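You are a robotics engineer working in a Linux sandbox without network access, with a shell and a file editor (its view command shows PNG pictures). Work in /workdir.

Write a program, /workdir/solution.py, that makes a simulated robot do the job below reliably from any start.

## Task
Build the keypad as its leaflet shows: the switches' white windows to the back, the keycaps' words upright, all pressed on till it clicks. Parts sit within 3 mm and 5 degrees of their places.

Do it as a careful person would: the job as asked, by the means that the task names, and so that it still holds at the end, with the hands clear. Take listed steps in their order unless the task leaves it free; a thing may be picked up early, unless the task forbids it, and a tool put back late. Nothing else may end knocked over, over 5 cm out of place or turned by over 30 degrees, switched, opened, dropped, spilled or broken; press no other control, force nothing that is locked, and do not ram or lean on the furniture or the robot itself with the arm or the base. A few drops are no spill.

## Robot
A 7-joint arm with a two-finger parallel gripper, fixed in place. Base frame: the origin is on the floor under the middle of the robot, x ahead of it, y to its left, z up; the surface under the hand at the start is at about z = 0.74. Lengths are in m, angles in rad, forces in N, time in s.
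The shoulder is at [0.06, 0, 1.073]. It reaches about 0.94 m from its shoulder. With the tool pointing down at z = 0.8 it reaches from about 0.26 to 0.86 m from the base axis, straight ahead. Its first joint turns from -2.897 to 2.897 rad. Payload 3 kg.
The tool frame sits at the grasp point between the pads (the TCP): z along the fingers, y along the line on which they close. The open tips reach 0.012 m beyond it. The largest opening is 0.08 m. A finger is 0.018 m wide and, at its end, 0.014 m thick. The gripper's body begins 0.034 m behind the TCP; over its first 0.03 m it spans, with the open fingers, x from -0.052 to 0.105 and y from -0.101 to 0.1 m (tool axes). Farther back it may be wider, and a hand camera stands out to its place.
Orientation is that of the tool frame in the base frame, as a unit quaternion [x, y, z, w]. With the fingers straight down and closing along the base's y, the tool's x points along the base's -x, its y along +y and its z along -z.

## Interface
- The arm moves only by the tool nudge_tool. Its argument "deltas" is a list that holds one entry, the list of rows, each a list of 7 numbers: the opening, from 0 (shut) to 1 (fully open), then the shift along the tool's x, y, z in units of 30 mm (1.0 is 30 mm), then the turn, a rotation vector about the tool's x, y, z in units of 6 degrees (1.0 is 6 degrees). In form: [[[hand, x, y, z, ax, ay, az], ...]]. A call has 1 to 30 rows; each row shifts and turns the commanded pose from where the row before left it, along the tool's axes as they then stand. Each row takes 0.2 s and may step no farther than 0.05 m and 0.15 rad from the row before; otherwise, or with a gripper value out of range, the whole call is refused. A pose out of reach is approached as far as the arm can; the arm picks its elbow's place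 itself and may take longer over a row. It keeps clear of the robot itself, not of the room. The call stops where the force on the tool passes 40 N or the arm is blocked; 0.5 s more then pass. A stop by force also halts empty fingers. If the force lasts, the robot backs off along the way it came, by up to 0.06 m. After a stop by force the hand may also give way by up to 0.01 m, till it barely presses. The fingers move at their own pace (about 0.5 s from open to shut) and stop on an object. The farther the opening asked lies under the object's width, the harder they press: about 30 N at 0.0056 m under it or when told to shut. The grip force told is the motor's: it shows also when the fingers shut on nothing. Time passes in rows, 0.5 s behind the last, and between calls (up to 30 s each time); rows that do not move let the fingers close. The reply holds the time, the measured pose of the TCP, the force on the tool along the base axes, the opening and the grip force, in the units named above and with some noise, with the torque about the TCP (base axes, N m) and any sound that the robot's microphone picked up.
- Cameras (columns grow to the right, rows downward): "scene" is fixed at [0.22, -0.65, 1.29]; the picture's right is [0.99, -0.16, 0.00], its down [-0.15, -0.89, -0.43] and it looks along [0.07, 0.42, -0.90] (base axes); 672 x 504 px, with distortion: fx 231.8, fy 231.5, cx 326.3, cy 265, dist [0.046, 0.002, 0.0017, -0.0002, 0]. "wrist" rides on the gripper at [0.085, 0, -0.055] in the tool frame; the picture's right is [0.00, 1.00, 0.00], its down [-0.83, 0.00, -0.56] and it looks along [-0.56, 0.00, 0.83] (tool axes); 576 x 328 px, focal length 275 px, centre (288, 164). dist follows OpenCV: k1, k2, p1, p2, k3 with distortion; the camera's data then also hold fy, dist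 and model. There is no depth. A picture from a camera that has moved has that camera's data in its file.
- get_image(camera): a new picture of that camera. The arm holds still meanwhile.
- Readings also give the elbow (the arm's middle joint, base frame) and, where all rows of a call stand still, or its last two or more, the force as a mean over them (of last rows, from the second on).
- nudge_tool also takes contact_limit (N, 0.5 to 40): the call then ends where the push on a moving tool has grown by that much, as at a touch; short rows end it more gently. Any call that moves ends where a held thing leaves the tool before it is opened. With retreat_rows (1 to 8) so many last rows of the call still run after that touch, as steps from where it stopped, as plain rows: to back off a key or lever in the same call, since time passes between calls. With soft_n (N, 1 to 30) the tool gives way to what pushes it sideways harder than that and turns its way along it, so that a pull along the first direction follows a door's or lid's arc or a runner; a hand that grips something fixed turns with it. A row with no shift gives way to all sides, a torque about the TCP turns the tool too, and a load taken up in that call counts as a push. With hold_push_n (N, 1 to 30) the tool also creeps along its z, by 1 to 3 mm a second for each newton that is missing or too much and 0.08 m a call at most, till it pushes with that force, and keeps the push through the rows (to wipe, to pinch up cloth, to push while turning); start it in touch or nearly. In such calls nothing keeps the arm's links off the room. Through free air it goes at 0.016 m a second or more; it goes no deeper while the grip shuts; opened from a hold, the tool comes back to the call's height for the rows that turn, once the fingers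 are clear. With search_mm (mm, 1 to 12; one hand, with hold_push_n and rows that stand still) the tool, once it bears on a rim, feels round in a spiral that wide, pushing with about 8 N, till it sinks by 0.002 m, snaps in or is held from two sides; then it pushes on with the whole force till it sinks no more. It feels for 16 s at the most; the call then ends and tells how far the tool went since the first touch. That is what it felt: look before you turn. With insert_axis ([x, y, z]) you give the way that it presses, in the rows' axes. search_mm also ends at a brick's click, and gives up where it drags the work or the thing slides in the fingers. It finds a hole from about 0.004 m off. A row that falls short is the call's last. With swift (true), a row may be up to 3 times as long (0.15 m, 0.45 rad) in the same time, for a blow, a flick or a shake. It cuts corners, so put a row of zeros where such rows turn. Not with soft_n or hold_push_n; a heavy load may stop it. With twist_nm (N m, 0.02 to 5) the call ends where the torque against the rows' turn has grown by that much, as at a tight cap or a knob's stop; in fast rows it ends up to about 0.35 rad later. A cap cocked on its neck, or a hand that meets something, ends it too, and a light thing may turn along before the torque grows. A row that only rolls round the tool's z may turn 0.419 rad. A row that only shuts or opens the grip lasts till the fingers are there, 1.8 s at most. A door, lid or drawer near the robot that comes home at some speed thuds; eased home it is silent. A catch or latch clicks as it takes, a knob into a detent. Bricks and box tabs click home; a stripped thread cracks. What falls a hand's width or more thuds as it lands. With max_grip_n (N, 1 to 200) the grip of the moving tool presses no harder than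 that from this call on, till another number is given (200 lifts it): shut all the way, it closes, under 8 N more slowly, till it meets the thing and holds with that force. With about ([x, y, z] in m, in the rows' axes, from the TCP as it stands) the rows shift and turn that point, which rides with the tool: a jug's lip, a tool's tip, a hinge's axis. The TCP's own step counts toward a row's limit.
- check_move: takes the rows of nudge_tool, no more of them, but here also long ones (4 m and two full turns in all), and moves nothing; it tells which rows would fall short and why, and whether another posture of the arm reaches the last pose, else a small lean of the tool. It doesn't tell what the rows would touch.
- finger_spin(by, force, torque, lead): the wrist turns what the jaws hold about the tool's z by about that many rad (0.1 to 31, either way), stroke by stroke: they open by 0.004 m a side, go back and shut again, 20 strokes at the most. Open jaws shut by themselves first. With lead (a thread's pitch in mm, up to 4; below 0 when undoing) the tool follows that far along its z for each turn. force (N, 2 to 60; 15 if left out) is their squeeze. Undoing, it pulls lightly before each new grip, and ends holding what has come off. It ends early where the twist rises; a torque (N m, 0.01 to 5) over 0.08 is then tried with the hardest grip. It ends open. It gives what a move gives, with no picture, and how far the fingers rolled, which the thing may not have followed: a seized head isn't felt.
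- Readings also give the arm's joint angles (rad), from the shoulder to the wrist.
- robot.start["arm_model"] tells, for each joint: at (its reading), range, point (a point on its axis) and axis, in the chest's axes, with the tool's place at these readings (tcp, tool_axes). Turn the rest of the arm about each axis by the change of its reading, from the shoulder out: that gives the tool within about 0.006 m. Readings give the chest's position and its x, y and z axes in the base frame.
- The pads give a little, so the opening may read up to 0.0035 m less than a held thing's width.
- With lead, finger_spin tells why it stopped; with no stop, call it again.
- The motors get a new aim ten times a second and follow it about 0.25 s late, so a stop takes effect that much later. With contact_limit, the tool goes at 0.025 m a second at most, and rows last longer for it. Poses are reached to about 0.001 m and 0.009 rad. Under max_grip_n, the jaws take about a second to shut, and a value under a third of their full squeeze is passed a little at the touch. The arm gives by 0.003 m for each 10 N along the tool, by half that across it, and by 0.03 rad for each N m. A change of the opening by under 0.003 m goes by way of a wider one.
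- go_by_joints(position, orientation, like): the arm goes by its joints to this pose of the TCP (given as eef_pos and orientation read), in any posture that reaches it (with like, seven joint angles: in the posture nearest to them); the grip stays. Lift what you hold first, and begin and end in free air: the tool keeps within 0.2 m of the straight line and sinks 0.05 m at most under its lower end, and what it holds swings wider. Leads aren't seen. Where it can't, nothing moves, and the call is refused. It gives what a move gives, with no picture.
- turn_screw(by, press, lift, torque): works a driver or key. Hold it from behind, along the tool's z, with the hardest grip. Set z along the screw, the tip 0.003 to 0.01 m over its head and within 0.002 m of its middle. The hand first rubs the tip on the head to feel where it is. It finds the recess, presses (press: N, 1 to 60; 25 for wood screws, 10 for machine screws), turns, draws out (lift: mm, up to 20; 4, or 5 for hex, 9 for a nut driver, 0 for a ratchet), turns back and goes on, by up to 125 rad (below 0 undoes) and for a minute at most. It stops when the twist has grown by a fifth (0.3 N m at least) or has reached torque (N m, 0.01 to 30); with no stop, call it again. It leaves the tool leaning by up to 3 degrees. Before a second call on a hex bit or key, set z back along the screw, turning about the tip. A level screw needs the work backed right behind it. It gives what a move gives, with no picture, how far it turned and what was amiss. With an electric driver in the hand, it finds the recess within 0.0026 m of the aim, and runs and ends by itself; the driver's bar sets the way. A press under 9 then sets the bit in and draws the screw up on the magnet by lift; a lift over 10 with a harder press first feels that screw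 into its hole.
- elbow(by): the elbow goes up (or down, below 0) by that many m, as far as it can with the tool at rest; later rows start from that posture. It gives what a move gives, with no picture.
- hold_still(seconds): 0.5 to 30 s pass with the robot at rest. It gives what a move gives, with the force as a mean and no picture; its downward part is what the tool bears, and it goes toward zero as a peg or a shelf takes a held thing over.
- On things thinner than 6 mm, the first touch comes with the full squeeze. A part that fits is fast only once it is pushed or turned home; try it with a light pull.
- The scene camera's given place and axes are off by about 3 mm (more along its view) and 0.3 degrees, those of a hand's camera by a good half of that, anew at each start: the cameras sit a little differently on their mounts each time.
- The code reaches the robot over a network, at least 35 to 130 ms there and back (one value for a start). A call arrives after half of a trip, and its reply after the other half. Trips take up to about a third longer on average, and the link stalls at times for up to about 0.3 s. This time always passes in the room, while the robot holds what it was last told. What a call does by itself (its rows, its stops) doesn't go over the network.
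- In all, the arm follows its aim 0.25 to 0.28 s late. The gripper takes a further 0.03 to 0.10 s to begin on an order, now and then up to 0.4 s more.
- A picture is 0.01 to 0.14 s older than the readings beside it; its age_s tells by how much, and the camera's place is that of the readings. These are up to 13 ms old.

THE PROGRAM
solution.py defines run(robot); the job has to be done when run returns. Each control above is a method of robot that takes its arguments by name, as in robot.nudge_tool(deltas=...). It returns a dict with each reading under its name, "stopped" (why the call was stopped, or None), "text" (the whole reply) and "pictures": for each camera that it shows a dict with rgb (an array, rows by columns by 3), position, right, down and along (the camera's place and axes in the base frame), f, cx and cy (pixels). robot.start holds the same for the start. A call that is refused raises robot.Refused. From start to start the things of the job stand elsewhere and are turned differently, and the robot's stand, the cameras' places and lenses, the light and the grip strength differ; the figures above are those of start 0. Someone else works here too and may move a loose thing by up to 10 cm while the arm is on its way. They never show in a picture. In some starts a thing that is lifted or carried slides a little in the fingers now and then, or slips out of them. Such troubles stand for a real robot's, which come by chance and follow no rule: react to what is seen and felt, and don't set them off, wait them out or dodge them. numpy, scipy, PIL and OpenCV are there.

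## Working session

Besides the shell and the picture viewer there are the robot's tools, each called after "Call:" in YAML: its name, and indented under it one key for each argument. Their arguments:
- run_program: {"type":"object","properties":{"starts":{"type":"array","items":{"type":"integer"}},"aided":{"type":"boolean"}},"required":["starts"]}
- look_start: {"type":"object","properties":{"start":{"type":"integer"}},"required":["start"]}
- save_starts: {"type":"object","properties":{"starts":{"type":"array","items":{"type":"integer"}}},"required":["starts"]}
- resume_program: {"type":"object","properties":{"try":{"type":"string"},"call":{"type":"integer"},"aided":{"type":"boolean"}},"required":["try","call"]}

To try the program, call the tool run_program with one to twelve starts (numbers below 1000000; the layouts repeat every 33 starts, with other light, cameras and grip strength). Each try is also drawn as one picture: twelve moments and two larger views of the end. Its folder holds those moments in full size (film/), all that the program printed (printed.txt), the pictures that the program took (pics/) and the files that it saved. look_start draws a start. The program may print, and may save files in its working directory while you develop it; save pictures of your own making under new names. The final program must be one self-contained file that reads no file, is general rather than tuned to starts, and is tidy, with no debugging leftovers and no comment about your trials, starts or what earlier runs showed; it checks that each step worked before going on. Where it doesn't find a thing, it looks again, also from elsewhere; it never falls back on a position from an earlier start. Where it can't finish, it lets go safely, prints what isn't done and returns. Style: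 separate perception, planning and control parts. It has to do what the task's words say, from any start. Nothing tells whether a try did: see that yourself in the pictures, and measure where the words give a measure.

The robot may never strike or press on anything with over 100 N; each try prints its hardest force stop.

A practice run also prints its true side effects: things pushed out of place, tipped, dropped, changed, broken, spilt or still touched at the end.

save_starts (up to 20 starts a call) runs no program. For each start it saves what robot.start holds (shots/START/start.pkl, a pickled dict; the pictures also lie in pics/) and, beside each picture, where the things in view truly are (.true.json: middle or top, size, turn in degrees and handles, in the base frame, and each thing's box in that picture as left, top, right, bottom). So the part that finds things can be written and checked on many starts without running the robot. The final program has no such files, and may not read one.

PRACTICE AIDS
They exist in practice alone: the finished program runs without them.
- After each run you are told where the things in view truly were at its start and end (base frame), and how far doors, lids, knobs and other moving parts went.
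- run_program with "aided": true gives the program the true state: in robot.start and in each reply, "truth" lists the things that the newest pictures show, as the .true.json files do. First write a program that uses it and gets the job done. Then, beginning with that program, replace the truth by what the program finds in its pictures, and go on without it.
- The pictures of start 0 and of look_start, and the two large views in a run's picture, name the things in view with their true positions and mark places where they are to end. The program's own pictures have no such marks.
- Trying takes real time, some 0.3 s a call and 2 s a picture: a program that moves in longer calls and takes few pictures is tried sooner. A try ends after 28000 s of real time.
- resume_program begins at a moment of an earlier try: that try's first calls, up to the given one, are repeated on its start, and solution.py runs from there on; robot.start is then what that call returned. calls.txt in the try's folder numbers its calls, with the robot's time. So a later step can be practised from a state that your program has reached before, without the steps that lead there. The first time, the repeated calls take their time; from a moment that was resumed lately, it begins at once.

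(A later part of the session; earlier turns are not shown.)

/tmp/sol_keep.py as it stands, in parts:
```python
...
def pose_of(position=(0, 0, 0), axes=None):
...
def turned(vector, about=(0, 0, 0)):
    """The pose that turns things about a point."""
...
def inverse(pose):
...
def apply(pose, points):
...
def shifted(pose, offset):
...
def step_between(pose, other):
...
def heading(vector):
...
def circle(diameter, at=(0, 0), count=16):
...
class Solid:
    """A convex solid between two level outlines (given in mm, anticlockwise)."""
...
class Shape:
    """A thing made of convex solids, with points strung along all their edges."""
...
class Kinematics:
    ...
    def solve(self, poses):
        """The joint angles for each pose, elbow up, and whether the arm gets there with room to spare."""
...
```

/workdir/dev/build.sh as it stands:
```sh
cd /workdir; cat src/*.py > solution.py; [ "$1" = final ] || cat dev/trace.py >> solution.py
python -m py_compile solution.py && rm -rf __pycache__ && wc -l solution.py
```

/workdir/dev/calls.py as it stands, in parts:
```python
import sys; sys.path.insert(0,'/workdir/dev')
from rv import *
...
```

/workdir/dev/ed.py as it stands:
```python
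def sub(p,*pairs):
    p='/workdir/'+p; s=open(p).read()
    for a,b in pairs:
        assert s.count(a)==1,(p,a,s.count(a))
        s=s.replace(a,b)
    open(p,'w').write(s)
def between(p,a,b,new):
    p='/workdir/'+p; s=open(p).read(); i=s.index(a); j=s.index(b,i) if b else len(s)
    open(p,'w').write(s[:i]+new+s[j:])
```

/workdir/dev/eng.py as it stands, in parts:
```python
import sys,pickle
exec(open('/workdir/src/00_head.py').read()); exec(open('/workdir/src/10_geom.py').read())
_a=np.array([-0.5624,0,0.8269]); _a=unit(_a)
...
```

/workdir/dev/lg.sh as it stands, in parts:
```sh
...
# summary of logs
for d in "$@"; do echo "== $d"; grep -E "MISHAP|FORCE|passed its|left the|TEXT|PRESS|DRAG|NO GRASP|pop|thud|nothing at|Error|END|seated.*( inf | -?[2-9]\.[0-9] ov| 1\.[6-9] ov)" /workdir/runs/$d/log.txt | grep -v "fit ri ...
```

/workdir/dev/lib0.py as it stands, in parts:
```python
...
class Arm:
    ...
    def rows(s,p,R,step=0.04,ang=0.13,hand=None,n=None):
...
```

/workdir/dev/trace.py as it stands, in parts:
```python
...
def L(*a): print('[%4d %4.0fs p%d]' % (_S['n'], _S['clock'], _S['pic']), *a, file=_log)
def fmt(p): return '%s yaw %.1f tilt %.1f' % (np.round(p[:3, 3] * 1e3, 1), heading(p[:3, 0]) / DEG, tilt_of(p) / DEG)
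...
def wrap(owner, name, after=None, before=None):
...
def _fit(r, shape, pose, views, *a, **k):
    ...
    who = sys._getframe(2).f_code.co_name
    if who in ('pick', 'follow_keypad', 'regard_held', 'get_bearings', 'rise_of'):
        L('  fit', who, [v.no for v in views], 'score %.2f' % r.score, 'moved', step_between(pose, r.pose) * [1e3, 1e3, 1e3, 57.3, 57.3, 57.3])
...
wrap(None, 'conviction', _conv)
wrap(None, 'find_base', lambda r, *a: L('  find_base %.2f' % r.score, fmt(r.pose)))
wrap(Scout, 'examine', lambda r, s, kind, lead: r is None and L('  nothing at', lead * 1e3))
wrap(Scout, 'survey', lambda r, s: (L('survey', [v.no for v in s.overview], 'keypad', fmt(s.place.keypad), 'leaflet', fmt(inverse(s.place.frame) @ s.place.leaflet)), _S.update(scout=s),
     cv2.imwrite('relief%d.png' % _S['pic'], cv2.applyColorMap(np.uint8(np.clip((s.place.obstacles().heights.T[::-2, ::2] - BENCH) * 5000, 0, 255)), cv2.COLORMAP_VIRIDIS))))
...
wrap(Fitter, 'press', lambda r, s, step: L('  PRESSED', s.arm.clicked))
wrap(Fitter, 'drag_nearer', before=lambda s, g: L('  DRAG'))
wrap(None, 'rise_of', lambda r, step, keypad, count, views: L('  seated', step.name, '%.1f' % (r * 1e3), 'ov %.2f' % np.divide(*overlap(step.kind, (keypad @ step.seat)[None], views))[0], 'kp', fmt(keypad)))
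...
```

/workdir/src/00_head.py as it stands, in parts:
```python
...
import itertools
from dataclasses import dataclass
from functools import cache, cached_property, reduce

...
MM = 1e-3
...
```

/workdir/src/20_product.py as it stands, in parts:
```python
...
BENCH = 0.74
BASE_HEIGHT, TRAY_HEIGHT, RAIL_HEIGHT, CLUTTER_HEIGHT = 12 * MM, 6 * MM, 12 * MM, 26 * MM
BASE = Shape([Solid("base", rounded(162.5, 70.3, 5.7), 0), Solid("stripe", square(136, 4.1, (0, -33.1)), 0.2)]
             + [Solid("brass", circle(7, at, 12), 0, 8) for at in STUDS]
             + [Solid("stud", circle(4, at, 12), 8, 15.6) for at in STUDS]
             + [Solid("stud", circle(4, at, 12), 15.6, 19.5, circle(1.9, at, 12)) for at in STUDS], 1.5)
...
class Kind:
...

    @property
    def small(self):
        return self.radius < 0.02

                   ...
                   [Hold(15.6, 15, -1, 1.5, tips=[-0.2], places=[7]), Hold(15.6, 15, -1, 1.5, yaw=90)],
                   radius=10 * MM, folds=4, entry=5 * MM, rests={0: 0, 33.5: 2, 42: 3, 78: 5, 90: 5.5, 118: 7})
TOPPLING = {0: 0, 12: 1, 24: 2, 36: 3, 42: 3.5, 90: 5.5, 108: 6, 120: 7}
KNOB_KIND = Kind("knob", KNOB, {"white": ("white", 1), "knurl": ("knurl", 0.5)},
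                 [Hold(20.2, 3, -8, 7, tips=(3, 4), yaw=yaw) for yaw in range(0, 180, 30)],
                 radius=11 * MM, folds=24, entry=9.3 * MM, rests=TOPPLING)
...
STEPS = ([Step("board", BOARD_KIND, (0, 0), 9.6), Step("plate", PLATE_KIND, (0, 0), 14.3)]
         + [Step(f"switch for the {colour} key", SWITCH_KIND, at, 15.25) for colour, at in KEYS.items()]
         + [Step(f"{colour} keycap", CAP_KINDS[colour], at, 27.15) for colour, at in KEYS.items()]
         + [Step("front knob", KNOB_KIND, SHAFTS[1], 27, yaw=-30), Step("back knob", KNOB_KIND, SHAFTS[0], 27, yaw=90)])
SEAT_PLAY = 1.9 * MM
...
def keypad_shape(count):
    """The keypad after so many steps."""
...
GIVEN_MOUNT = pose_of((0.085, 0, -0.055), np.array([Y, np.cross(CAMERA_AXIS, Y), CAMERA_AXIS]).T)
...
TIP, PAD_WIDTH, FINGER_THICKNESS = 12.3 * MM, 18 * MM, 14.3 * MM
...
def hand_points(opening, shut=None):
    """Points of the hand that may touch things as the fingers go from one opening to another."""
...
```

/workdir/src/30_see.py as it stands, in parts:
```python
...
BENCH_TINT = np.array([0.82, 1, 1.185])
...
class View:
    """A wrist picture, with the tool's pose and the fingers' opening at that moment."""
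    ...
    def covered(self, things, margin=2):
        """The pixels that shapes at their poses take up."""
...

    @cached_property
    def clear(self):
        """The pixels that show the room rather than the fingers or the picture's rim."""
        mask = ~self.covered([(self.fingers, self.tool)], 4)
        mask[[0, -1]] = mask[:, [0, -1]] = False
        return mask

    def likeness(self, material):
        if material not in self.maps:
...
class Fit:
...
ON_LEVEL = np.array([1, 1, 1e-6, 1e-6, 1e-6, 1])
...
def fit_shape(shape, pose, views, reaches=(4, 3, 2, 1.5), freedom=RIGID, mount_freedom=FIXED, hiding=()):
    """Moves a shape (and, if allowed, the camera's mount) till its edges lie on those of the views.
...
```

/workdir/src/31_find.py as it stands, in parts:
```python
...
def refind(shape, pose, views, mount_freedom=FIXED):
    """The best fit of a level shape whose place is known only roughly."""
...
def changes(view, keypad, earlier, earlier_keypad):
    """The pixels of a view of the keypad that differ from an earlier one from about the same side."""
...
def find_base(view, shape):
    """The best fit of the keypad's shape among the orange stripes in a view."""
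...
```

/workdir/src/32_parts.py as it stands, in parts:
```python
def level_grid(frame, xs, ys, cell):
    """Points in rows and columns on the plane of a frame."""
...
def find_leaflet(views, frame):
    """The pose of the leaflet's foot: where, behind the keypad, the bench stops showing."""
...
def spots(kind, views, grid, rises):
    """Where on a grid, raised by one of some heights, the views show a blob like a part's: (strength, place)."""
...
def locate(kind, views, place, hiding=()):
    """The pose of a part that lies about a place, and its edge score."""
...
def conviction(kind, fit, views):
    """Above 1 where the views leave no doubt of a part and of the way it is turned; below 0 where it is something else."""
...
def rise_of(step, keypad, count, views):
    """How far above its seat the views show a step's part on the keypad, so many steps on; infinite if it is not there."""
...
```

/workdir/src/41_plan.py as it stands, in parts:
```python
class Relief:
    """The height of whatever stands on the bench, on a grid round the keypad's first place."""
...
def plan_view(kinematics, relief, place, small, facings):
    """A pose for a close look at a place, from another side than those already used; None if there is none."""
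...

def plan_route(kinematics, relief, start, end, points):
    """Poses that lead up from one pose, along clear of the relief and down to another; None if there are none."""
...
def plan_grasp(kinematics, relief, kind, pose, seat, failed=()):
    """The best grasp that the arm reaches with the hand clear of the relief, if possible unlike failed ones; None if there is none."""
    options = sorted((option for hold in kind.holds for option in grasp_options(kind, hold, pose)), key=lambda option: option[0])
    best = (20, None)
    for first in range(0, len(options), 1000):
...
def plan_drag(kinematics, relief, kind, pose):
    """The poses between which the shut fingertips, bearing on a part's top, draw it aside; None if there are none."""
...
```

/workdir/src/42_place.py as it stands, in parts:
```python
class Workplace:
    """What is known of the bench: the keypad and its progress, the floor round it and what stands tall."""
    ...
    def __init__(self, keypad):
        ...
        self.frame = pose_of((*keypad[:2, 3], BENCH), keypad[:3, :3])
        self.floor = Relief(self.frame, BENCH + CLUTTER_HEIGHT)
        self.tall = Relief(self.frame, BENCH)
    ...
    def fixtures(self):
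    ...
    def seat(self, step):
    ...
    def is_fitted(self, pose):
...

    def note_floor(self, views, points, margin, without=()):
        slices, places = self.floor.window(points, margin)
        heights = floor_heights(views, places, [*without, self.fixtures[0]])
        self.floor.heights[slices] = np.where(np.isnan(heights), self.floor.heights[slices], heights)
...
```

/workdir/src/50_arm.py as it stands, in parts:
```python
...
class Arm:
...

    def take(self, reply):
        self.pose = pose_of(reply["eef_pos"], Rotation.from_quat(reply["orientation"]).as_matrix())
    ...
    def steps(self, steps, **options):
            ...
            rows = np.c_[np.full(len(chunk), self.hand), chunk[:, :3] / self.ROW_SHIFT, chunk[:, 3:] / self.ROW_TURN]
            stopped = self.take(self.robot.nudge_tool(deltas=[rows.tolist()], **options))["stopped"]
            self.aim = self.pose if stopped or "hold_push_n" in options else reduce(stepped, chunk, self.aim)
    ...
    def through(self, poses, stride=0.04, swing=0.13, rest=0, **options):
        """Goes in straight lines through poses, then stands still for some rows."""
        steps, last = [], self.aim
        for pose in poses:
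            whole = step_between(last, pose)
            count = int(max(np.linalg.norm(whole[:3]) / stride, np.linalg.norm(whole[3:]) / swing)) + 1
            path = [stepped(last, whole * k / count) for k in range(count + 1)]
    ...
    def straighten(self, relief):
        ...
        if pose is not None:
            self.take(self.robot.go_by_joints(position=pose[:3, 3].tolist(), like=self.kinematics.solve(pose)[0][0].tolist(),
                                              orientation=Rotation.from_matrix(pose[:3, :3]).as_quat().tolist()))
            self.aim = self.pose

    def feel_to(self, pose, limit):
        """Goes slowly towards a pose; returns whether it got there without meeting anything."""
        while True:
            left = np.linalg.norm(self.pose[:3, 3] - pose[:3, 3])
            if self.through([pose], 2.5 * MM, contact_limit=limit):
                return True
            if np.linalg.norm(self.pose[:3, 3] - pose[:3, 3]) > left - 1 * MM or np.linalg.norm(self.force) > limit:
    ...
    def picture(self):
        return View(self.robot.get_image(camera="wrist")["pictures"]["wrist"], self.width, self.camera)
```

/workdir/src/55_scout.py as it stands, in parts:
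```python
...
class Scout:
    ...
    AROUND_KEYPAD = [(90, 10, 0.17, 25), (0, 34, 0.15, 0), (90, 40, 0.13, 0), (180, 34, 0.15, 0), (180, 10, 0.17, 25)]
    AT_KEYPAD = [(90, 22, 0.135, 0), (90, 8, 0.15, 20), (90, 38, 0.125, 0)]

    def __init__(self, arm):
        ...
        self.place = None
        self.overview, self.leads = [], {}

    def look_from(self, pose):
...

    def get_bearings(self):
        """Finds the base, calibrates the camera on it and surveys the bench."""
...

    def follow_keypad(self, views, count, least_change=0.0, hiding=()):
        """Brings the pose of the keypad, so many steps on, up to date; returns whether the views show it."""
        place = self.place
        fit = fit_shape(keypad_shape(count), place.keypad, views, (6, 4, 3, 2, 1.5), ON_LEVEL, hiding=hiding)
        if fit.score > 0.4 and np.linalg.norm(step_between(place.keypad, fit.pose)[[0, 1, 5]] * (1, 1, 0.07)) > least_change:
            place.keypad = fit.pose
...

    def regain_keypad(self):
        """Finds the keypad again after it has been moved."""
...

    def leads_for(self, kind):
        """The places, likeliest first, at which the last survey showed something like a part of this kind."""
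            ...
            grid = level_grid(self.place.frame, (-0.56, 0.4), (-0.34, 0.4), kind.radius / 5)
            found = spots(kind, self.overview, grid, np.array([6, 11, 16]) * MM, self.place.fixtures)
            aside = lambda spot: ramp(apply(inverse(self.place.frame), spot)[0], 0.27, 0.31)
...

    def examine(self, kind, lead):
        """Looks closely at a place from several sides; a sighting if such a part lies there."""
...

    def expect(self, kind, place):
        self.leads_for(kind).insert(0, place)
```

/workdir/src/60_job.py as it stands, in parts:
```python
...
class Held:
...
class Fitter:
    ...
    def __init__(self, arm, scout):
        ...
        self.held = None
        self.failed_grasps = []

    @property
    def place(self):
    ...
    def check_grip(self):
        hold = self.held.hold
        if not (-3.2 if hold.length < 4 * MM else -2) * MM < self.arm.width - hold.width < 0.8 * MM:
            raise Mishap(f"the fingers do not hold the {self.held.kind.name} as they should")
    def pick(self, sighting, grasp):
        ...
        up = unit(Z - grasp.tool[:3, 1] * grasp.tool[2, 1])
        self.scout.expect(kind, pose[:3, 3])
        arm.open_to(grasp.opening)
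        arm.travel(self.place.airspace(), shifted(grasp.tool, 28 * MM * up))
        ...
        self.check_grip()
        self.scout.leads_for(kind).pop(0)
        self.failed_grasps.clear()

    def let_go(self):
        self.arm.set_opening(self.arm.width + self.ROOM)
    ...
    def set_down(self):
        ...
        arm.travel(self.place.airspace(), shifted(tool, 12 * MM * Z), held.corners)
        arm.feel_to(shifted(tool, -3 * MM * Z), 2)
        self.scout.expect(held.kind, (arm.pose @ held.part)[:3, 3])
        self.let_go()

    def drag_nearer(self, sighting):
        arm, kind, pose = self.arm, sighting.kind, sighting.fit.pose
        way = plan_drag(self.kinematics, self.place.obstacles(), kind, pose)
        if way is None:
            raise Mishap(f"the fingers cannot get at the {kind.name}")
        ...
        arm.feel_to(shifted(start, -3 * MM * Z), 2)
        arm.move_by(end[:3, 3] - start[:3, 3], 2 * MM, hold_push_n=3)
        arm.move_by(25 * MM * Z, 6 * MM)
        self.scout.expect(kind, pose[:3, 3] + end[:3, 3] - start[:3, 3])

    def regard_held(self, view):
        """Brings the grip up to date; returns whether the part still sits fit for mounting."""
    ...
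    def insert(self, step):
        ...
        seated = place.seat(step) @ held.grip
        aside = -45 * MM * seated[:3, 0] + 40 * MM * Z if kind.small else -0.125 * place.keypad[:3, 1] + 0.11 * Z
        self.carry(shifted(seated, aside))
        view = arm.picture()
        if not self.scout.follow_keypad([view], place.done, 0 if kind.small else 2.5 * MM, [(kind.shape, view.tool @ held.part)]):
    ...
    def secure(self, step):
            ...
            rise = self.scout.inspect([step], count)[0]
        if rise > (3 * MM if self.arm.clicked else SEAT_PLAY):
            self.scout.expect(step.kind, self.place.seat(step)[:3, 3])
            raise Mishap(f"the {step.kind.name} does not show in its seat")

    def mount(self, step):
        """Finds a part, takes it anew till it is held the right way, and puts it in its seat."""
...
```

```bash
cd /workdir; cat > /tmp/e2.py <<'E'
import sys; sys.path.insert(0,'/workdir/dev')
from ed import *
sub('src/41_plan.py',('/ 0.15 \n','/ 0.15\n'))
sub('src/50_arm.py',
('''    def take(self, reply):''','''    def call(self, control, **arguments):
        try:
            return getattr(self.robot, control)(**arguments)
        except self.robot.Refused as refusal:
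            raise Mishap(f"the robot refused a call ({refusal})") from None

    def take(self, reply):'''),
('self.take(self.robot.nudge_tool(deltas=[rows.tolist()], **options))','self.take(self.call("nudge_tool", deltas=[rows.tolist()], **options))'),
('''        """Goes in straight lines through poses, then stands still for some rows."""
        steps, last = [], self.aim
        for pose in poses:
            whole = step_between(last, pose)
            count = int(max(np.linalg.norm(whole[:3]) / stride,''','''        """Goes in straight lines through poses, with one stride or one for each, then stands still for some rows."""
        steps, last = [], self.aim
        for pose, longest in zip(poses, np.broadcast_to(stride, len(poses))):
            whole = step_between(last, pose)
            count = int(max(np.linalg.norm(whole[:3]) / longest,'''),
('''            self.take(self.robot.go_by_joints(position=pose[:3, 3].tolist(), like=self.kinematics.solve(pose)[0][0].tolist(),
                                              orientation=Rotation.from_matrix(pose[:3, :3]).as_quat().tolist()))
            self.aim = self.pose
''','''            with suppress(Mishap):
                self.take(self.call("go_by_joints", position=pose[:3, 3].tolist(), like=self.kinematics.solve(pose)[0][0].tolist(),
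                                    orientation=Rotation.from_matrix(pose[:3, :3]).as_quat().tolist()))
                self.aim = self.pose
'''),
('''        """Goes slowly towards a pose; returns whether it got there without meeting anything."""''',
 '''        """Goes slowly towards a pose, slowest at the end; returns whether it got there without meeting anything."""'''),
('''            if self.through([pose], 2.5 * MM, contact_limit=limit):
''','''            brink = shifted(pose, (self.aim - pose)[:3, 3] * 6 * MM / max(left, 6 * MM))
            if self.through([brink, pose], (2.5 * MM, 1.05 * MM), contact_limit=limit):
'''),
('View(self.robot.get_image(camera="wrist")','View(self.call("get_image", camera="wrist")'),
)
sub('src/00_head.py',('from dataclasses','from contextlib import suppress\nfrom dataclasses'))
sub('src/55_scout.py',
('''    AT_KEYPAD = [(90, 22, 0.135, 0), (90, 8, 0.15, 20), (90, 38, 0.125, 0)]
''','''    AT_KEYPAD = [(90, 38, 0.125, 0), (90, 8, 0.15, 20), (90, 22, 0.135, 0)]
'''),
('''        self.overview, self.leads = [], {}
''','''        self.overview, self.close_ups, self.leads = [], [], {}
        self.latest = self.tidy = None        # the keypad's pose and views of it: the newest, and those of the last finished step
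        self.other_ways = itertools.cycle([(0.1, -0.08, 60), (-0.12, 0.05, 120), (0, 0.05, 90)])
'''))
between('src/55_scout.py','    def get_bearings(self):','    def follow_keypad(','''    def look_over(self, right=0.0, back=0.0, facing=90):
        """Takes a new overview of the bench."""
        self.overview = [view for x, y, pitch in self.SURVEY
                         for view in self.look_at(apply(self.place.frame, (x + right, y + back, 0)), facing, 0, 0.29, pitch)]
        self.leads = {}

    def look_at_keypad(self, specs):
        return [view for spec in specs for view in self.look_at(self.place.keypad[:3, 3], *spec)]

    def get_bearings(self):
        """Finds the base, calibrates the camera on it and surveys the bench."""
        camera = self.arm.camera
        camera.mount = GIVEN_MOUNT
        self.place = Workplace(self.seek_keypad(BASE))
        views = self.look_at_keypad(self.AROUND_KEYPAD)
        fit = refind(BASE, self.place.keypad, views, np.repeat([2 * MM, 3e-3], 3)) if views else Fit(None)
        if fit.score < 0.55:
            raise Mishap("the base does not show where it was seen")
        place = self.place = Workplace(fit.pose)
        self.look_over()
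        camera.grey = np.median([np.median(view.rgb[60:200], (0, 1)) for view in self.overview[:3]], 0) / BENCH_TINT
        place.note_floor(self.overview, place.bounds, 0)
        place.note_tall(find_leaflet(self.overview[3:], place.frame))
        self.take_stock()
        self.tidy = self.latest

    def take_stock(self):
        """Checks where the keypad is, and marks what is known in the newest views."""
        place = self.place
        views = self.look_at_keypad(self.AT_KEYPAD[:2])
        if not self.follow_keypad(views, place.done):
            self.regain_keypad(views)
            views = self.look_at_keypad(self.AT_KEYPAD[:2])
        for view in self.overview:
            view.ignored = view.covered(place.fixtures)
        self.latest, self.close_ups = (place.keypad, views), []
        if self.tidy:
            for view, earlier in zip(views, self.tidy[1]):
                view.ignored = ~changes(view, place.keypad, earlier, self.tidy[0])
                self.close_ups.append(view)

    def survey(self, *way):
        self.look_over(*way)
        self.take_stock()
        self.place.note_floor(self.overview, self.place.bounds, 0)

    def note_progress(self):
        self.place.done += 1
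        self.tidy, self.close_ups = self.latest, []

''')
sub('src/55_scout.py',
('''        fit = fit_shape(keypad_shape(count), place.keypad, views, (6, 4, 3, 2, 1.5), ON_LEVEL, hiding=hiding)
''','''        if not views:
            return False
        fit = fit_shape(keypad_shape(count), place.keypad, views, (6, 4, 3, 2, 1.5), ON_LEVEL, hiding=hiding)
'''))
between('src/55_scout.py','    def regain_keypad(self):','    def leads_for(','''    def regain_keypad(self, views):
        """Finds the keypad again if it has been moved; if it is only covered, its pose stays."""
        place, shape = self.place, keypad_shape(self.place.done)
        rough = [fit for fit in (find_base(view, shape) for view in views + self.overview)
                 if fit.score > 0.3 and np.linalg.norm(fit.pose[:3, 3] - place.keypad[:3, 3]) < 0.2]
        for pose in [fit.pose for fit in sorted(rough, key=lambda fit: -fit.score)[:3]] + [place.keypad]:
            views = self.look_at(pose[:3, 3], *self.AT_KEYPAD[2])
            fit = refind(shape, pose, views) if views else Fit(pose)
            if fit.score > 0.48:
                place.keypad = fit.pose
                return

    def inspect(self, steps, count):
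        """Looks at the keypad, so many steps on, from more sides if in doubt; returns how far some steps' parts are from home."""
        views, rises = [], np.full(len(steps), np.inf)
        for specs in (self.AT_KEYPAD[:2], self.AT_KEYPAD[2:]):
            views += self.look_at_keypad(specs)
            if self.follow_keypad(views, count):
                rises = np.abs([rise_of(step, self.place.keypad, count, views) for step in steps])
                if (rises < SEAT_PLAY).all():
                    break
        self.latest = self.place.keypad, views
        return rises

''')
sub('src/55_scout.py',(', np.array([6, 11, 16]) * MM, self.place.fixtures)',', np.array([6, 11, 16]) * MM)'))
between('src/55_scout.py','    def examine(self, kind, lead):','    def expect(','''    def examine(self, kind, lead, close_ups=()):
        """Looks closely at a place from several sides, adding to close-ups of the keypad; a sighting if such a part lies there."""
        place, views, reach = self.place, list(close_ups), (3.5 if kind.small else 2.6) * kind.radius
        for last in (False, False, False, True)[bool(views):]:
            pose = plan_view(self.kinematics, place.airspace(), lead, kind.small, [heading(-view.tool[:3, 0]) for view in views])
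            if pose is None:
                return None
            view = self.look_from(pose)
            view.ignored = view.covered(place.fixtures) & ~view.covered([(kind.envelope, pose_of(lead))] if close_ups else [])
            views.append(view)
            grid = level_grid(pose_of((*lead[:2], BENCH)), (-reach, reach), (-reach, reach), kind.radius / 10)
            rises = lead[2] - BENCH + (np.arange(-12, 13, 2) * MM if len(views) > 1 else np.zeros(1))
            near = [(strength - 0.1 * np.hypot(*(spot - lead)[:2]) / kind.radius, spot)
                    for strength, spot in spots(kind, views, grid, np.maximum(rises, 4 * MM))]
            if not near:
                return None
            lead = max(near, key=lambda pair: pair[0])[1]
            if len(views) > 1:
                fit = locate(kind, views, lead, place.fixtures[:1])
                belief = -1 if place.is_fitted(fit.pose) else conviction(kind, fit, views)
                if belief > 1 or belief > 0.6 and last:
                    place.note_floor(views, fit.pose[:3, 3], kind.radius + 0.06, [(kind.shape, fit.pose)])
                    return Sighting(kind, fit, views)
                if belief < 0:
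                    return None
        return None

    def find_stray(self, kind):
        """A sighting of a part that has come to lie on or by the keypad since the last step was done."""
        views, self.close_ups = self.close_ups, []
        grid = level_grid(pose_of((*self.place.keypad[:2, 3], BENCH), self.place.keypad[:3, :3]), (-0.12, 0.12), (-0.07, 0.07), kind.radius / 10)
        sightings = (self.examine(kind, lead, views) for _, lead in spots(kind, views, grid, np.arange(6, 58, 3) * MM)[:2])
        return next(filter(None, sightings), None)

    def find(self, kind):
        """Follows the leads, and surveys the bench from elsewhere when they run out."""
        for again in range(3):
            if again:
                self.survey(*next(self.other_ways))
            sighting, leads = self.find_stray(kind), self.leads_for(kind)
            while leads and not sighting:
                sighting = self.examine(kind, leads.pop(0))
            if sighting:
                return sighting
        raise Mishap(f"no {kind.name} is to be seen")

''')
sub('src/20_product.py',('''    @property
    def crown(self):''','''    @cached_property
    def envelope(self):
        """A shape that holds it however it is turned."""
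        reach = 1.5 * self.radius / MM
        return Shape([Solid("air", circle(2 * reach), -reach, reach)], 20)

    @property
    def crown(self):'''))
sub('src/42_place.py',
('''        self.floor = Relief(''','''        self.bounds = apply(self.frame, [(-0.7, -0.36, 0), (0.6, 0.5, 0)])
        self.floor = Relief('''),
('''    def note_floor(self, views, points, margin, without=()):
''','''    def note_floor(self, views, points, margin, without=()):
        """Brings the floor round some points up to date."""
'''))

sub('src/60_job.py',
('''        self.failed_grasps = []
''','''        self.failed_grasps = []
        self.pressed_in_vain = False
'''),
('''(-3.2 if hold.length < 4 * MM else -2) * MM''','''(-2 if 4 * MM < hold.length < 20 * MM else -3.2) * MM'''),
('''        self.scout.expect(kind, pose[:3, 3])
        arm.open_to(grasp.opening)''','''        arm.open_to(grasp.opening)'''),
('''        self.scout.leads_for(kind).pop(0)
        self.failed_grasps.clear()
''','''        self.failed_grasps.clear()
        self.pressed_in_vain = False
'''),
('''        arm.feel_to(shifted(tool, -3 * MM * Z), 2)
        self.scout.expect(held.kind,''','''        spare = apply(tool, hand_points(held.hold.width))[:, 2].min() - BENCH - 0.8 * MM
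        arm.feel_to(shifted(tool, -min(spare, 3 * MM) * Z), 2)
        self.scout.expect(held.kind,'''),
('''        way = plan_drag(self.kinematics, self.place.obstacles(), kind, pose)
''','''        way = plan_drag(self.kinematics, self.place.obstacles(LOW_CLUTTER), kind, pose)
'''),
('def drag_nearer(','def drag('),
('2 * MM, hold_push_n=3)','2 * MM, hold_push_n=3 if kind.small else 6)'),
('''        self.scout.expect(kind, pose[:3, 3] + end[:3, 3] - start[:3, 3])
''','''        self.scout.expect(kind, pose[:3, 3] + end[:3, 3] - start[:3, 3])
        self.failed_grasps.clear()
'''),
('''        aside = -45 * MM * seated[:3, 0] + 40 * MM * Z if kind.small else -0.125 * place.keypad[:3, 1] + 0.11 * Z
        self.carry(shifted(seated, aside))
''','''        self.carry(plan_last_look(place.keypad, seated, kind.small))
'''),
('''        if rise > (3 * MM if self.arm.clicked else SEAT_PLAY):
            self.scout.expect(step.kind, self.place.seat(step)[:3, 3])
            raise Mishap(f"the {step.kind.name} does not show in its seat")
''','''            self.pressed_in_vain = rise > SEAT_PLAY
        if rise > (3 * MM if self.arm.clicked else SEAT_PLAY):
            raise Mishap(f"the {step.kind.name} does not show in its seat")
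        self.pressed_in_vain = False
        self.scout.note_progress()
'''))
between('src/60_job.py','    def mount(self, step):',None,'''    def choose_grasp(self, step, pose):
        grasps = (plan_grasp(self.kinematics, self.place.obstacles(clutter), step.kind, pose, self.place.seat(step), self.failed_grasps)
                  for clutter in (CLUTTER_HEIGHT, LOW_CLUTTER))
        return next(filter(None, grasps), None)

    def mount(self, step):
        """Finds a part, takes it anew till it is held the right way, and puts it in its seat."""
        for _ in range(8):
            sighting = self.scout.find(step.kind)
            if self.place.is_in_seat(step, sighting.fit.pose) and not self.pressed_in_vain:
                self.arm.sounds = ""
                return self.secure(step)
            grasp = self.choose_grasp(step, sighting.fit.pose)
            if grasp is None:
                self.drag(sighting)
                continue
            self.pick(sighting, grasp)
            if grasp.mounts and self.insert(step):
                return self.secure(step)
            self.set_down()
        raise Mishap(f"the {step.kind.name} does not come to lie right")

    def finish(self):
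        """Checks the keycaps and knobs once more, and presses those that stand proud."""
        topmost = [step for step in STEPS if step.kind.word or step.kind is KNOB_KIND]
        amiss = [(step, rise) for step, rise in zip(topmost, self.scout.inspect(topmost, len(STEPS))) if rise > 3 * MM]
        for step, rise in amiss:
            if rise < 6 * MM:
                self.press(step)
        if amiss:
            raise Mishap("not seen in place: " + ", ".join(step.name for step, _ in amiss))

    def empty_hand(self):
        """Gets the hand empty and clear after a mishap."""
        arm = self.arm
        arm.steps([STILL] * 4)
        if self.held and arm.width > 3 * MM and arm.pose[2, 3] > BENCH + 0.04:
            with suppress(Mishap):
                return self.set_down()
            if arm.width > 3 * MM:
                arm.feel_to(shifted(arm.pose, (BENCH + TIP - arm.pose[2, 3]) * Z), 2)
        if self.held:
            self.let_go()
        else:
            arm.move_by(25 * MM * Z, 6 * MM)


# ======================================================================================
# The job
# ======================================================================================

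def attempt(action, fitter, tries):
    """Does something, with a fresh look round after each mishap; returns whether it came off."""
    for again in range(tries):
        try:
            if again and fitter.scout.tidy:
                fitter.scout.survey()
            action()
            return True
        except Mishap as mishap:
            print(f"Trouble: {mishap}.")
            with suppress(Mishap):
                fitter.empty_hand()
    return False


def assemble(fitter):
    """Goes through the steps; returns the names of what is not done."""
    scout = fitter.scout
    if not attempt(scout.get_bearings, fitter, 4):
        return [step.name for step in STEPS]
    for index, step in enumerate(STEPS):
        if not attempt(partial(fitter.mount, step), fitter, 10):
            return [step.name for step in STEPS[index:]]
        if not step.kind.small:
            attempt(scout.survey, fitter, 2)
    return [] if attempt(fitter.finish, fitter, 2) else ["the last check"]


def run(robot):
    arm = Arm(robot)
    left = assemble(Fitter(arm, Scout(arm)))
    with suppress(Mishap):
        arm.move_by(0.06 * Z, 0.03)
    print("Not done: " + ", ".join(left) if left else "The keypad is built.")
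''')
sub('src/00_head.py',('cached_property, reduce','cached_property, partial, reduce'))
sub('src/20_product.py',('''BASE_HEIGHT, TRAY_HEIGHT, RAIL_HEIGHT, CLUTTER_HEIGHT = 12 * MM, 6 * MM, 12 * MM, 26 * MM
''','''BASE_HEIGHT, TRAY_HEIGHT, RAIL_HEIGHT = 12 * MM, 6 * MM, 12 * MM
CLUTTER_HEIGHT, LOW_CLUTTER = 26 * MM, 10 * MM       # a safe guess and a bold one at the height of unknown things
'''))
sub('src/41_plan.py',('''def plan_route(''','''def plan_last_look(keypad, seated, small):
    """The tool's pose beside the keypad, turned as at a seat, from which the camera sees both the seat and the held part."""
    if not small:
        return shifted(seated, 0.11 * Z - 0.125 * keypad[:3, 1])
    pose = shifted(seated, 40 * MM * Z - 45 * MM * seated[:3, 0])
    back = apply(inverse(keypad), pose[:3, 3])[1]
    return shifted(pose, (np.copysign(65 * MM, back) - back) * keypad[:3, 1])


def plan_route('''))
sub('dev/trace.py',
("lambda r, s, kind, lead: r is None and L('  nothing at', lead * 1e3)","lambda r, s, kind, lead, *a: (r is None and L('  nothing at', lead * 1e3), a and L('  STRAY lead', apply(inverse(s.place.keypad), lead) * 1e3, 'found' if r else 'not found'))"),
("wrap(Scout, 'survey', lambda r, s: (","wrap(Scout, 'take_stock', lambda r, s: ("),
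("wrap(Fitter, 'drag_nearer',","wrap(Fitter, 'drag',"),
("'get_bearings', 'rise_of')","'rise_of')"),
("wrap(None, 'find_base',","wrap(None, 'refind', lambda r, shape, pose, *a: L('  refind %.2f' % r.score, fmt(r.pose), step_between(pose, r.pose) * [1e3, 1e3, 1e3, 57.3, 57.3, 57.3]))\nwrap(None, 'find_base',"),
)
E
python /tmp/e2.py && sed -i 's/MISHAP|FORCE/MISHAP|STRAY|FORCE/' dev/lg.sh && sh dev/build.sh && cd dev && python replan.py ../runs/033_start7[1245]/plan*.pkl | cut -c1-200 | head -50
```

```text
1898 solution.py
['033_start71', 'plan152.pkl'] switch tilt 89 rest 34 hold 1 r 0.746 twist 105 lean 11 pitch 78 open 7.0 askew [0. 0. 0.] tip [ 2.93 -0.37] 0.3s
['033_start71', 'plan168.pkl'] switch tilt 76 rest 34 hold 0 r 0.517 twist 186 lean 2 pitch 78 open 7.0 askew [0. 0. 0.] tip [5.03 2.25] 0.3s
['033_start71', 'plan187.pkl'] switch tilt 34 rest 0 hold 1 r 0.528 twist -63 lean 4 pitch 30 open 7.0 askew [0. 0. 0.] tip [ 2.25 -3.65] 0.5s
['033_start71', 'plan234.pkl'] switch tilt 0 rest 0 hold 1 r 0.611 twist -68 lean 6 pitch 6 open 7.0 askew [0. 0. 0.] tip [ 3.14 -0.93] 0.6s
['033_start71', 'plan28.pkl'] board tilt 15 rest 0 hold 10 r 0.792 twist 1 lean 3 pitch 18 open 7.0 askew [0. 0. 0.] tip [ 0.93 10.15] 0.8s
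['033_start71', 'plan426.pkl'] red keycap tilt 0 NONE 1.1s
['033_start71', 'plan435.pkl'] red keycap tilt 0 rest 0 hold 1 r 0.854 twist 134 lean 36 pitch 36 open 7.0 askew [0. 0. 0.] tip [8.16 0.83] 0.6s
['033_start71', 'plan478.pkl'] white keycap tilt 99 rest 42 hold 1 r 0.548 twist 139 lean 18 pitch 90 open 7.0 askew [0. 0. 0.] tip [ 1.5  -0.25] 0.4s
['033_start71', 'plan508.pkl'] white keycap tilt 75 rest -12 hold 0 r 0.547 twist -84 lean 19 pitch 60 open 7.0 askew [0. 0. 0.] tip [-3.    1.95] 0.5s
['033_start71', 'plan533.pkl'] white keycap tilt 108 rest -90 hold 0 r 0.548 twist 124 lean 14 pitch 108 open 10.1 askew [ -2. -10.  -3.] tip [-1.43 -2.79] 0.5s
['033_start71', 'plan562.pkl'] white keycap tilt 96 rest 42 hold 1 r 0.556 twist 29 lean 21 pitch 78 open 10.1 askew [ -2. -10.  -2.] tip [1.25 2.62] 0.5s
['033_start72', 'plan233.pkl'] switch tilt 0 NONE 3.0s
['033_start72', 'plan242.pkl'] switch tilt 104 NONE 1.5s
['033_start72', 'plan262.pkl'] switch tilt 104 NONE 1.4s
['033_start72', 'plan282.pkl'] switch tilt 105 NONE 1.5s
['033_start72', 'plan302.pkl'] switch tilt 103 NONE 1.2s
['033_start72', 'plan322.pkl'] switch tilt 104 NONE 1.3s
['033_start74', 'plan139.pkl'] switch tilt 0 rest 0 hold 1 r 0.776 twist 13 lean 0 pitch 0 open 7.0 askew [0. 0. 0.] tip [ 0.   -1.25] 0.6s
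['033_start74', 'plan372.pkl'] switch tilt 31 rest 0 hold 0 r 0.403 twist -46 lean 1 pitch 30 open 7.0 askew [0. 0. 0.] tip [ 2.25 -3.65] 0.5s
['033_start74', 'plan403.pkl'] switch tilt 141 rest 90 hold 0 r 0.417 twist 137 lean 4 pitch 138 open 7.0 askew [0. 0. 0.] tip [-0.22  4.49] 0.4s
['033_start74', 'plan419.pkl'] switch tilt 114 rest 78 hold 0 r 0.500 twist 106 lean 2 pitch 114 open 7.0 askew [0. 0. 0.] tip [1.52 4.21] 0.3s
['033_start74', 'plan437.pkl'] switch tilt 76 rest 34 hold 0 r 0.501 twist 119 lean 2 pitch 78 open 7.0 askew [0. 0. 0.] tip [5.03 2.25] 0.3s
['033_start74', 'plan453.pkl'] switch tilt 31 rest 0 hold 0 r 0.504 twist 138 lean 1 pitch 30 open 7.0 askew [0. 0. 0.] tip [ 2.25 -3.65] 0.5s
['033_start74', 'plan536.pkl'] white keycap tilt 126 rest -42 hold 0 r 0.834 twist -21 lean 31 pitch 96 open 7.0 askew [0. 0. 0.] tip [0.94 5.7 ] 0.4s
['033_start74', 'plan571.pkl'] white keycap tilt 135 rest 90 hold 1 r 0.715 twist -92 lean 10 pitch 126 open 7.0 askew [0. 0. 0.] tip [3.09 2.7 ] 0.6s
['033_start74', 'plan609.pkl'] white keycap tilt 125 rest -108 hold 0 r 0.842 twist 43 lean 23 pitch 138 open 13.2 askew [ -4. -27.  -3.] tip [-1.86 -1.18] 0.5s
['033_start74', 'plan634.pkl'] white keycap tilt 117 rest 90 hold 1 r 0.711 twist 51 lean 24 pitch 102 open 7.0 askew [0. 0. 0.] tip [ 3.56 -5.56] 0.4s
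['033_start74', 'plan671.pkl'] white keycap tilt 121 rest -42 hold 0 r 0.839 twist -18 lean 33 pitch 90 open 7.0 askew [0. 0. 0.] tip [ 0.   -0.25] 0.4s
['033_start75', 'plan1019.pkl'] red keycap tilt 105 rest 90 hold 1 r 0.518 twist 27 lean 3 pitch 108 open 7.0 askew [0. 0. 0.] tip [ 5.71 -1.4 ] 0.3s
['033_start75', 'plan1037.pkl'] red keycap tilt 105 rest -90 hold 0 r 0.519 twist 27 lean 3 pitch 108 open 7.0 askew [0. 0. 0.] tip [-5.71 -1.4 ] 0.4s
['033_start75', 'plan1055.pkl'] red keycap tilt 105 rest 36 hold 1 r 0.520 twist -61 lean 21 pitch 84 open 7.0 askew [0. 0. 0.] tip [ 1.81 -0.42] 0.4s
['033_start75', 'plan1072.pkl'] red keycap tilt 105 rest -90 hold 0 r 0.519 twist 28 lean 3 pitch 108 open 7.0 askew [0. 0. 0.] tip [-5.71 -1.4 ] 0.4s
['033_start75', 'plan1087.pkl'] red keycap tilt 105 rest -42 hold 0 r 0.520 twist -62 lean 15 pitch 90 open 7.0 askew [0. 0. 0.] tip [-1.5  -0.25] 0.3s
['033_start75', 'plan1102.pkl'] red keycap tilt 105 rest -36 hold 1 r 0.519 twist -62 lean 21 pitch 84 open 7.0 askew [0. 0. 0.] tip [-1.81 -0.42] 0.4s
['033_start75', 'plan1118.pkl'] red keycap tilt 105 rest 36 hold 1 r 0.518 twist 28 lean 21 pitch 84 open 7.0 askew [0. 0. 0.] tip [ 1.81 -0.42] 0.4s
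['033_start75', 'plan196.pkl'] plate tilt 0 MOUNTS hold 0 r 0.761 twist 102 lean 0 pitch 0 open 15.0 askew [4. 0. 0.] tip [ 0.  -3.2] 0.1s
['033_start75', 'plan227.pkl'] plate tilt 0 MOUNTS hold 0 r 0.761 twist -78 lean 0 pitch 0 open 15.0 askew [-4.  0.  0.] tip [ 0.  -3.2] 0.1s
['033_start75', 'plan252.pkl'] plate tilt 0 MOUNTS hold 0 r 0.761 twist 102 lean 0 pitch 0 open 15.0 askew [4. 0. 0.] tip [ 0.  -3.2] 0.1s
['033_start75', 'plan434.pkl'] switch tilt 0 rest 0 hold 1 r 0.556 twist -82 lean 0 pitch 0 open 7.0 askew [0. 0. 0.] tip [ 0.   -1.25] 0.6s
['033_start75', 'plan476.pkl'] switch tilt 0 MOUNTS hold 0 r 0.732 twist 50 lean 0 pitch 0 open 7.0 askew [0. 0. 0.] tip [ 7.  -0.2] 0.5s
['033_start75', 'plan519.pkl'] switch tilt 0 rest 0 hold 1 r 0.769 twist 15 lean 12 pitch 12 open 7.0 askew [0. 0. 0.] tip [-1.25 -5.62] 0.5s
['033_start75', 'plan607.pkl'] red keycap tilt 173 rest -108 hold 1 r 0.491 twist 45 lean 30 pitch 156 open 7.0 askew [0. 0. 0.] tip [-0.61 -1.88] 0.6s
['033_start75', 'plan623.pkl'] red keycap tilt 105 rest 90 hold 1 r 0.507 twist -95 lean 3 pitch 102 open 7.0 askew [0. 0. 0.] tip [ 5.87 -2.  ] 0.3s
['033_start75', 'plan641.pkl'] red keycap tilt 105 rest -90 hold 0 r 0.518 twist 27 lean 3 pitch 108 open 7.0 askew [0. 0. 0.] tip [-5.71 -1.4 ] 0.3s
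['033_start75', 'plan659.pkl'] red keycap tilt 105 rest -36 hold 0 r 0.519 twist -61 lean 21 pitch 84 open 7.0 askew [0. 0. 0.] tip [-1.81 -0.42] 0.4s
['033_start75', 'plan677.pkl'] red keycap tilt 105 rest -36 hold 0 r 0.520 twist -62 lean 21 pitch 84 open 7.0 askew [0. 0. 0.] tip [-1.81 -0.42] 0.3s
['033_start75', 'plan695.pkl'] red keycap tilt 105 rest -42 hold 0 r 0.519 twist -62 lean 15 pitch 90 open 7.0 askew [0. 0. 0.] tip [-1.5  -0.25] 0.3s
['033_start75', 'plan712.pkl'] red keycap tilt 105 rest -42 hold 0 r 0.518 twist -62 lean 15 pitch 90 open 7.0 askew [0. 0. 0.] tip [-3.    2.75] 0.3s
['033_start75', 'plan746.pkl'] red keycap tilt 106 rest 42 hold 1 r 0.517 twist -63 lean 16 pitch 90 open 7.0 askew [0. 0. 0.] tip [3.   2.75] 0.4s
['033_start75', 'plan764.pkl'] red keycap tilt 104 rest 36 hold 1 r 0.530 twist 192 lean 20 pitch 84 open 7.0 askew [0. 0. 0.] tip [0.63 2.72] 0.3s
```

```bash
cd /workdir; python - <<'E'
import sys; sys.path.insert(0,'/workdir/dev')
from ed import *
sub('src/20_product.py',('{0: 0, 12: 1, 24: 2, 36: 3, 42: 3.5, 90: 5.5, 108: 6, 120: 7}','{0: 0, 12: 0.8, 24: 1.6, 36: 2.5, 42: 3, 90: 9, 108: 9.5, 120: 10.5}'),
('{0: 0, 33.5: 2, 42: 3, 78: 5, 90: 5.5, 118: 7}','{0: 0, 33.5: 3, 42: 3.5, 78: 8, 90: 8.5, 118: 11}'))
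sub('src/41_plan.py',('best = (20, None)','best = (25, None)'))
E
sh dev/build.sh; cd dev; python replan.py ../runs/033_start74/plan4[01]*.pkl ../runs/033_start75/plan{1019,1037,623,607}.pkl | cut -c1-200
```

```text
1898 solution.py
['033_start74', 'plan403.pkl'] switch tilt 141 rest 90 hold 0 r 0.417 twist 137 lean 4 pitch 138 open 7.0 askew [0. 0. 0.] tip [-0.22  4.49] 0.5s
['033_start74', 'plan419.pkl'] switch tilt 114 rest 78 hold 0 r 0.500 twist 106 lean 2 pitch 114 open 7.0 askew [0. 0. 0.] tip [1.52 4.21] 0.4s
['033_start75', 'plan1019.pkl'] red keycap tilt 105 rest 42 hold 1 r 0.523 twist 201 lean 15 pitch 90 open 7.0 askew [0. 0. 6.] tip [ 2.44 -0.25] 0.4s
['033_start75', 'plan1037.pkl'] red keycap tilt 105 rest -42 hold 0 r 0.524 twist 200 lean 16 pitch 90 open 7.0 askew [ 0. -0.  6.] tip [-2.44 -0.25] 0.4s
['033_start75', 'plan623.pkl'] red keycap tilt 105 rest 90 hold 1 r 0.508 twist -90 lean 9 pitch 96 open 7.0 askew [-1.  1. -6.] tip [-0.01  5.8 ] 0.4s
['033_start75', 'plan607.pkl'] red keycap tilt 173 rest -108 hold 1 r 0.491 twist 45 lean 30 pitch 156 open 7.0 askew [0. 0. 0.] tip [-0.61 -1.88] 0.7s
```

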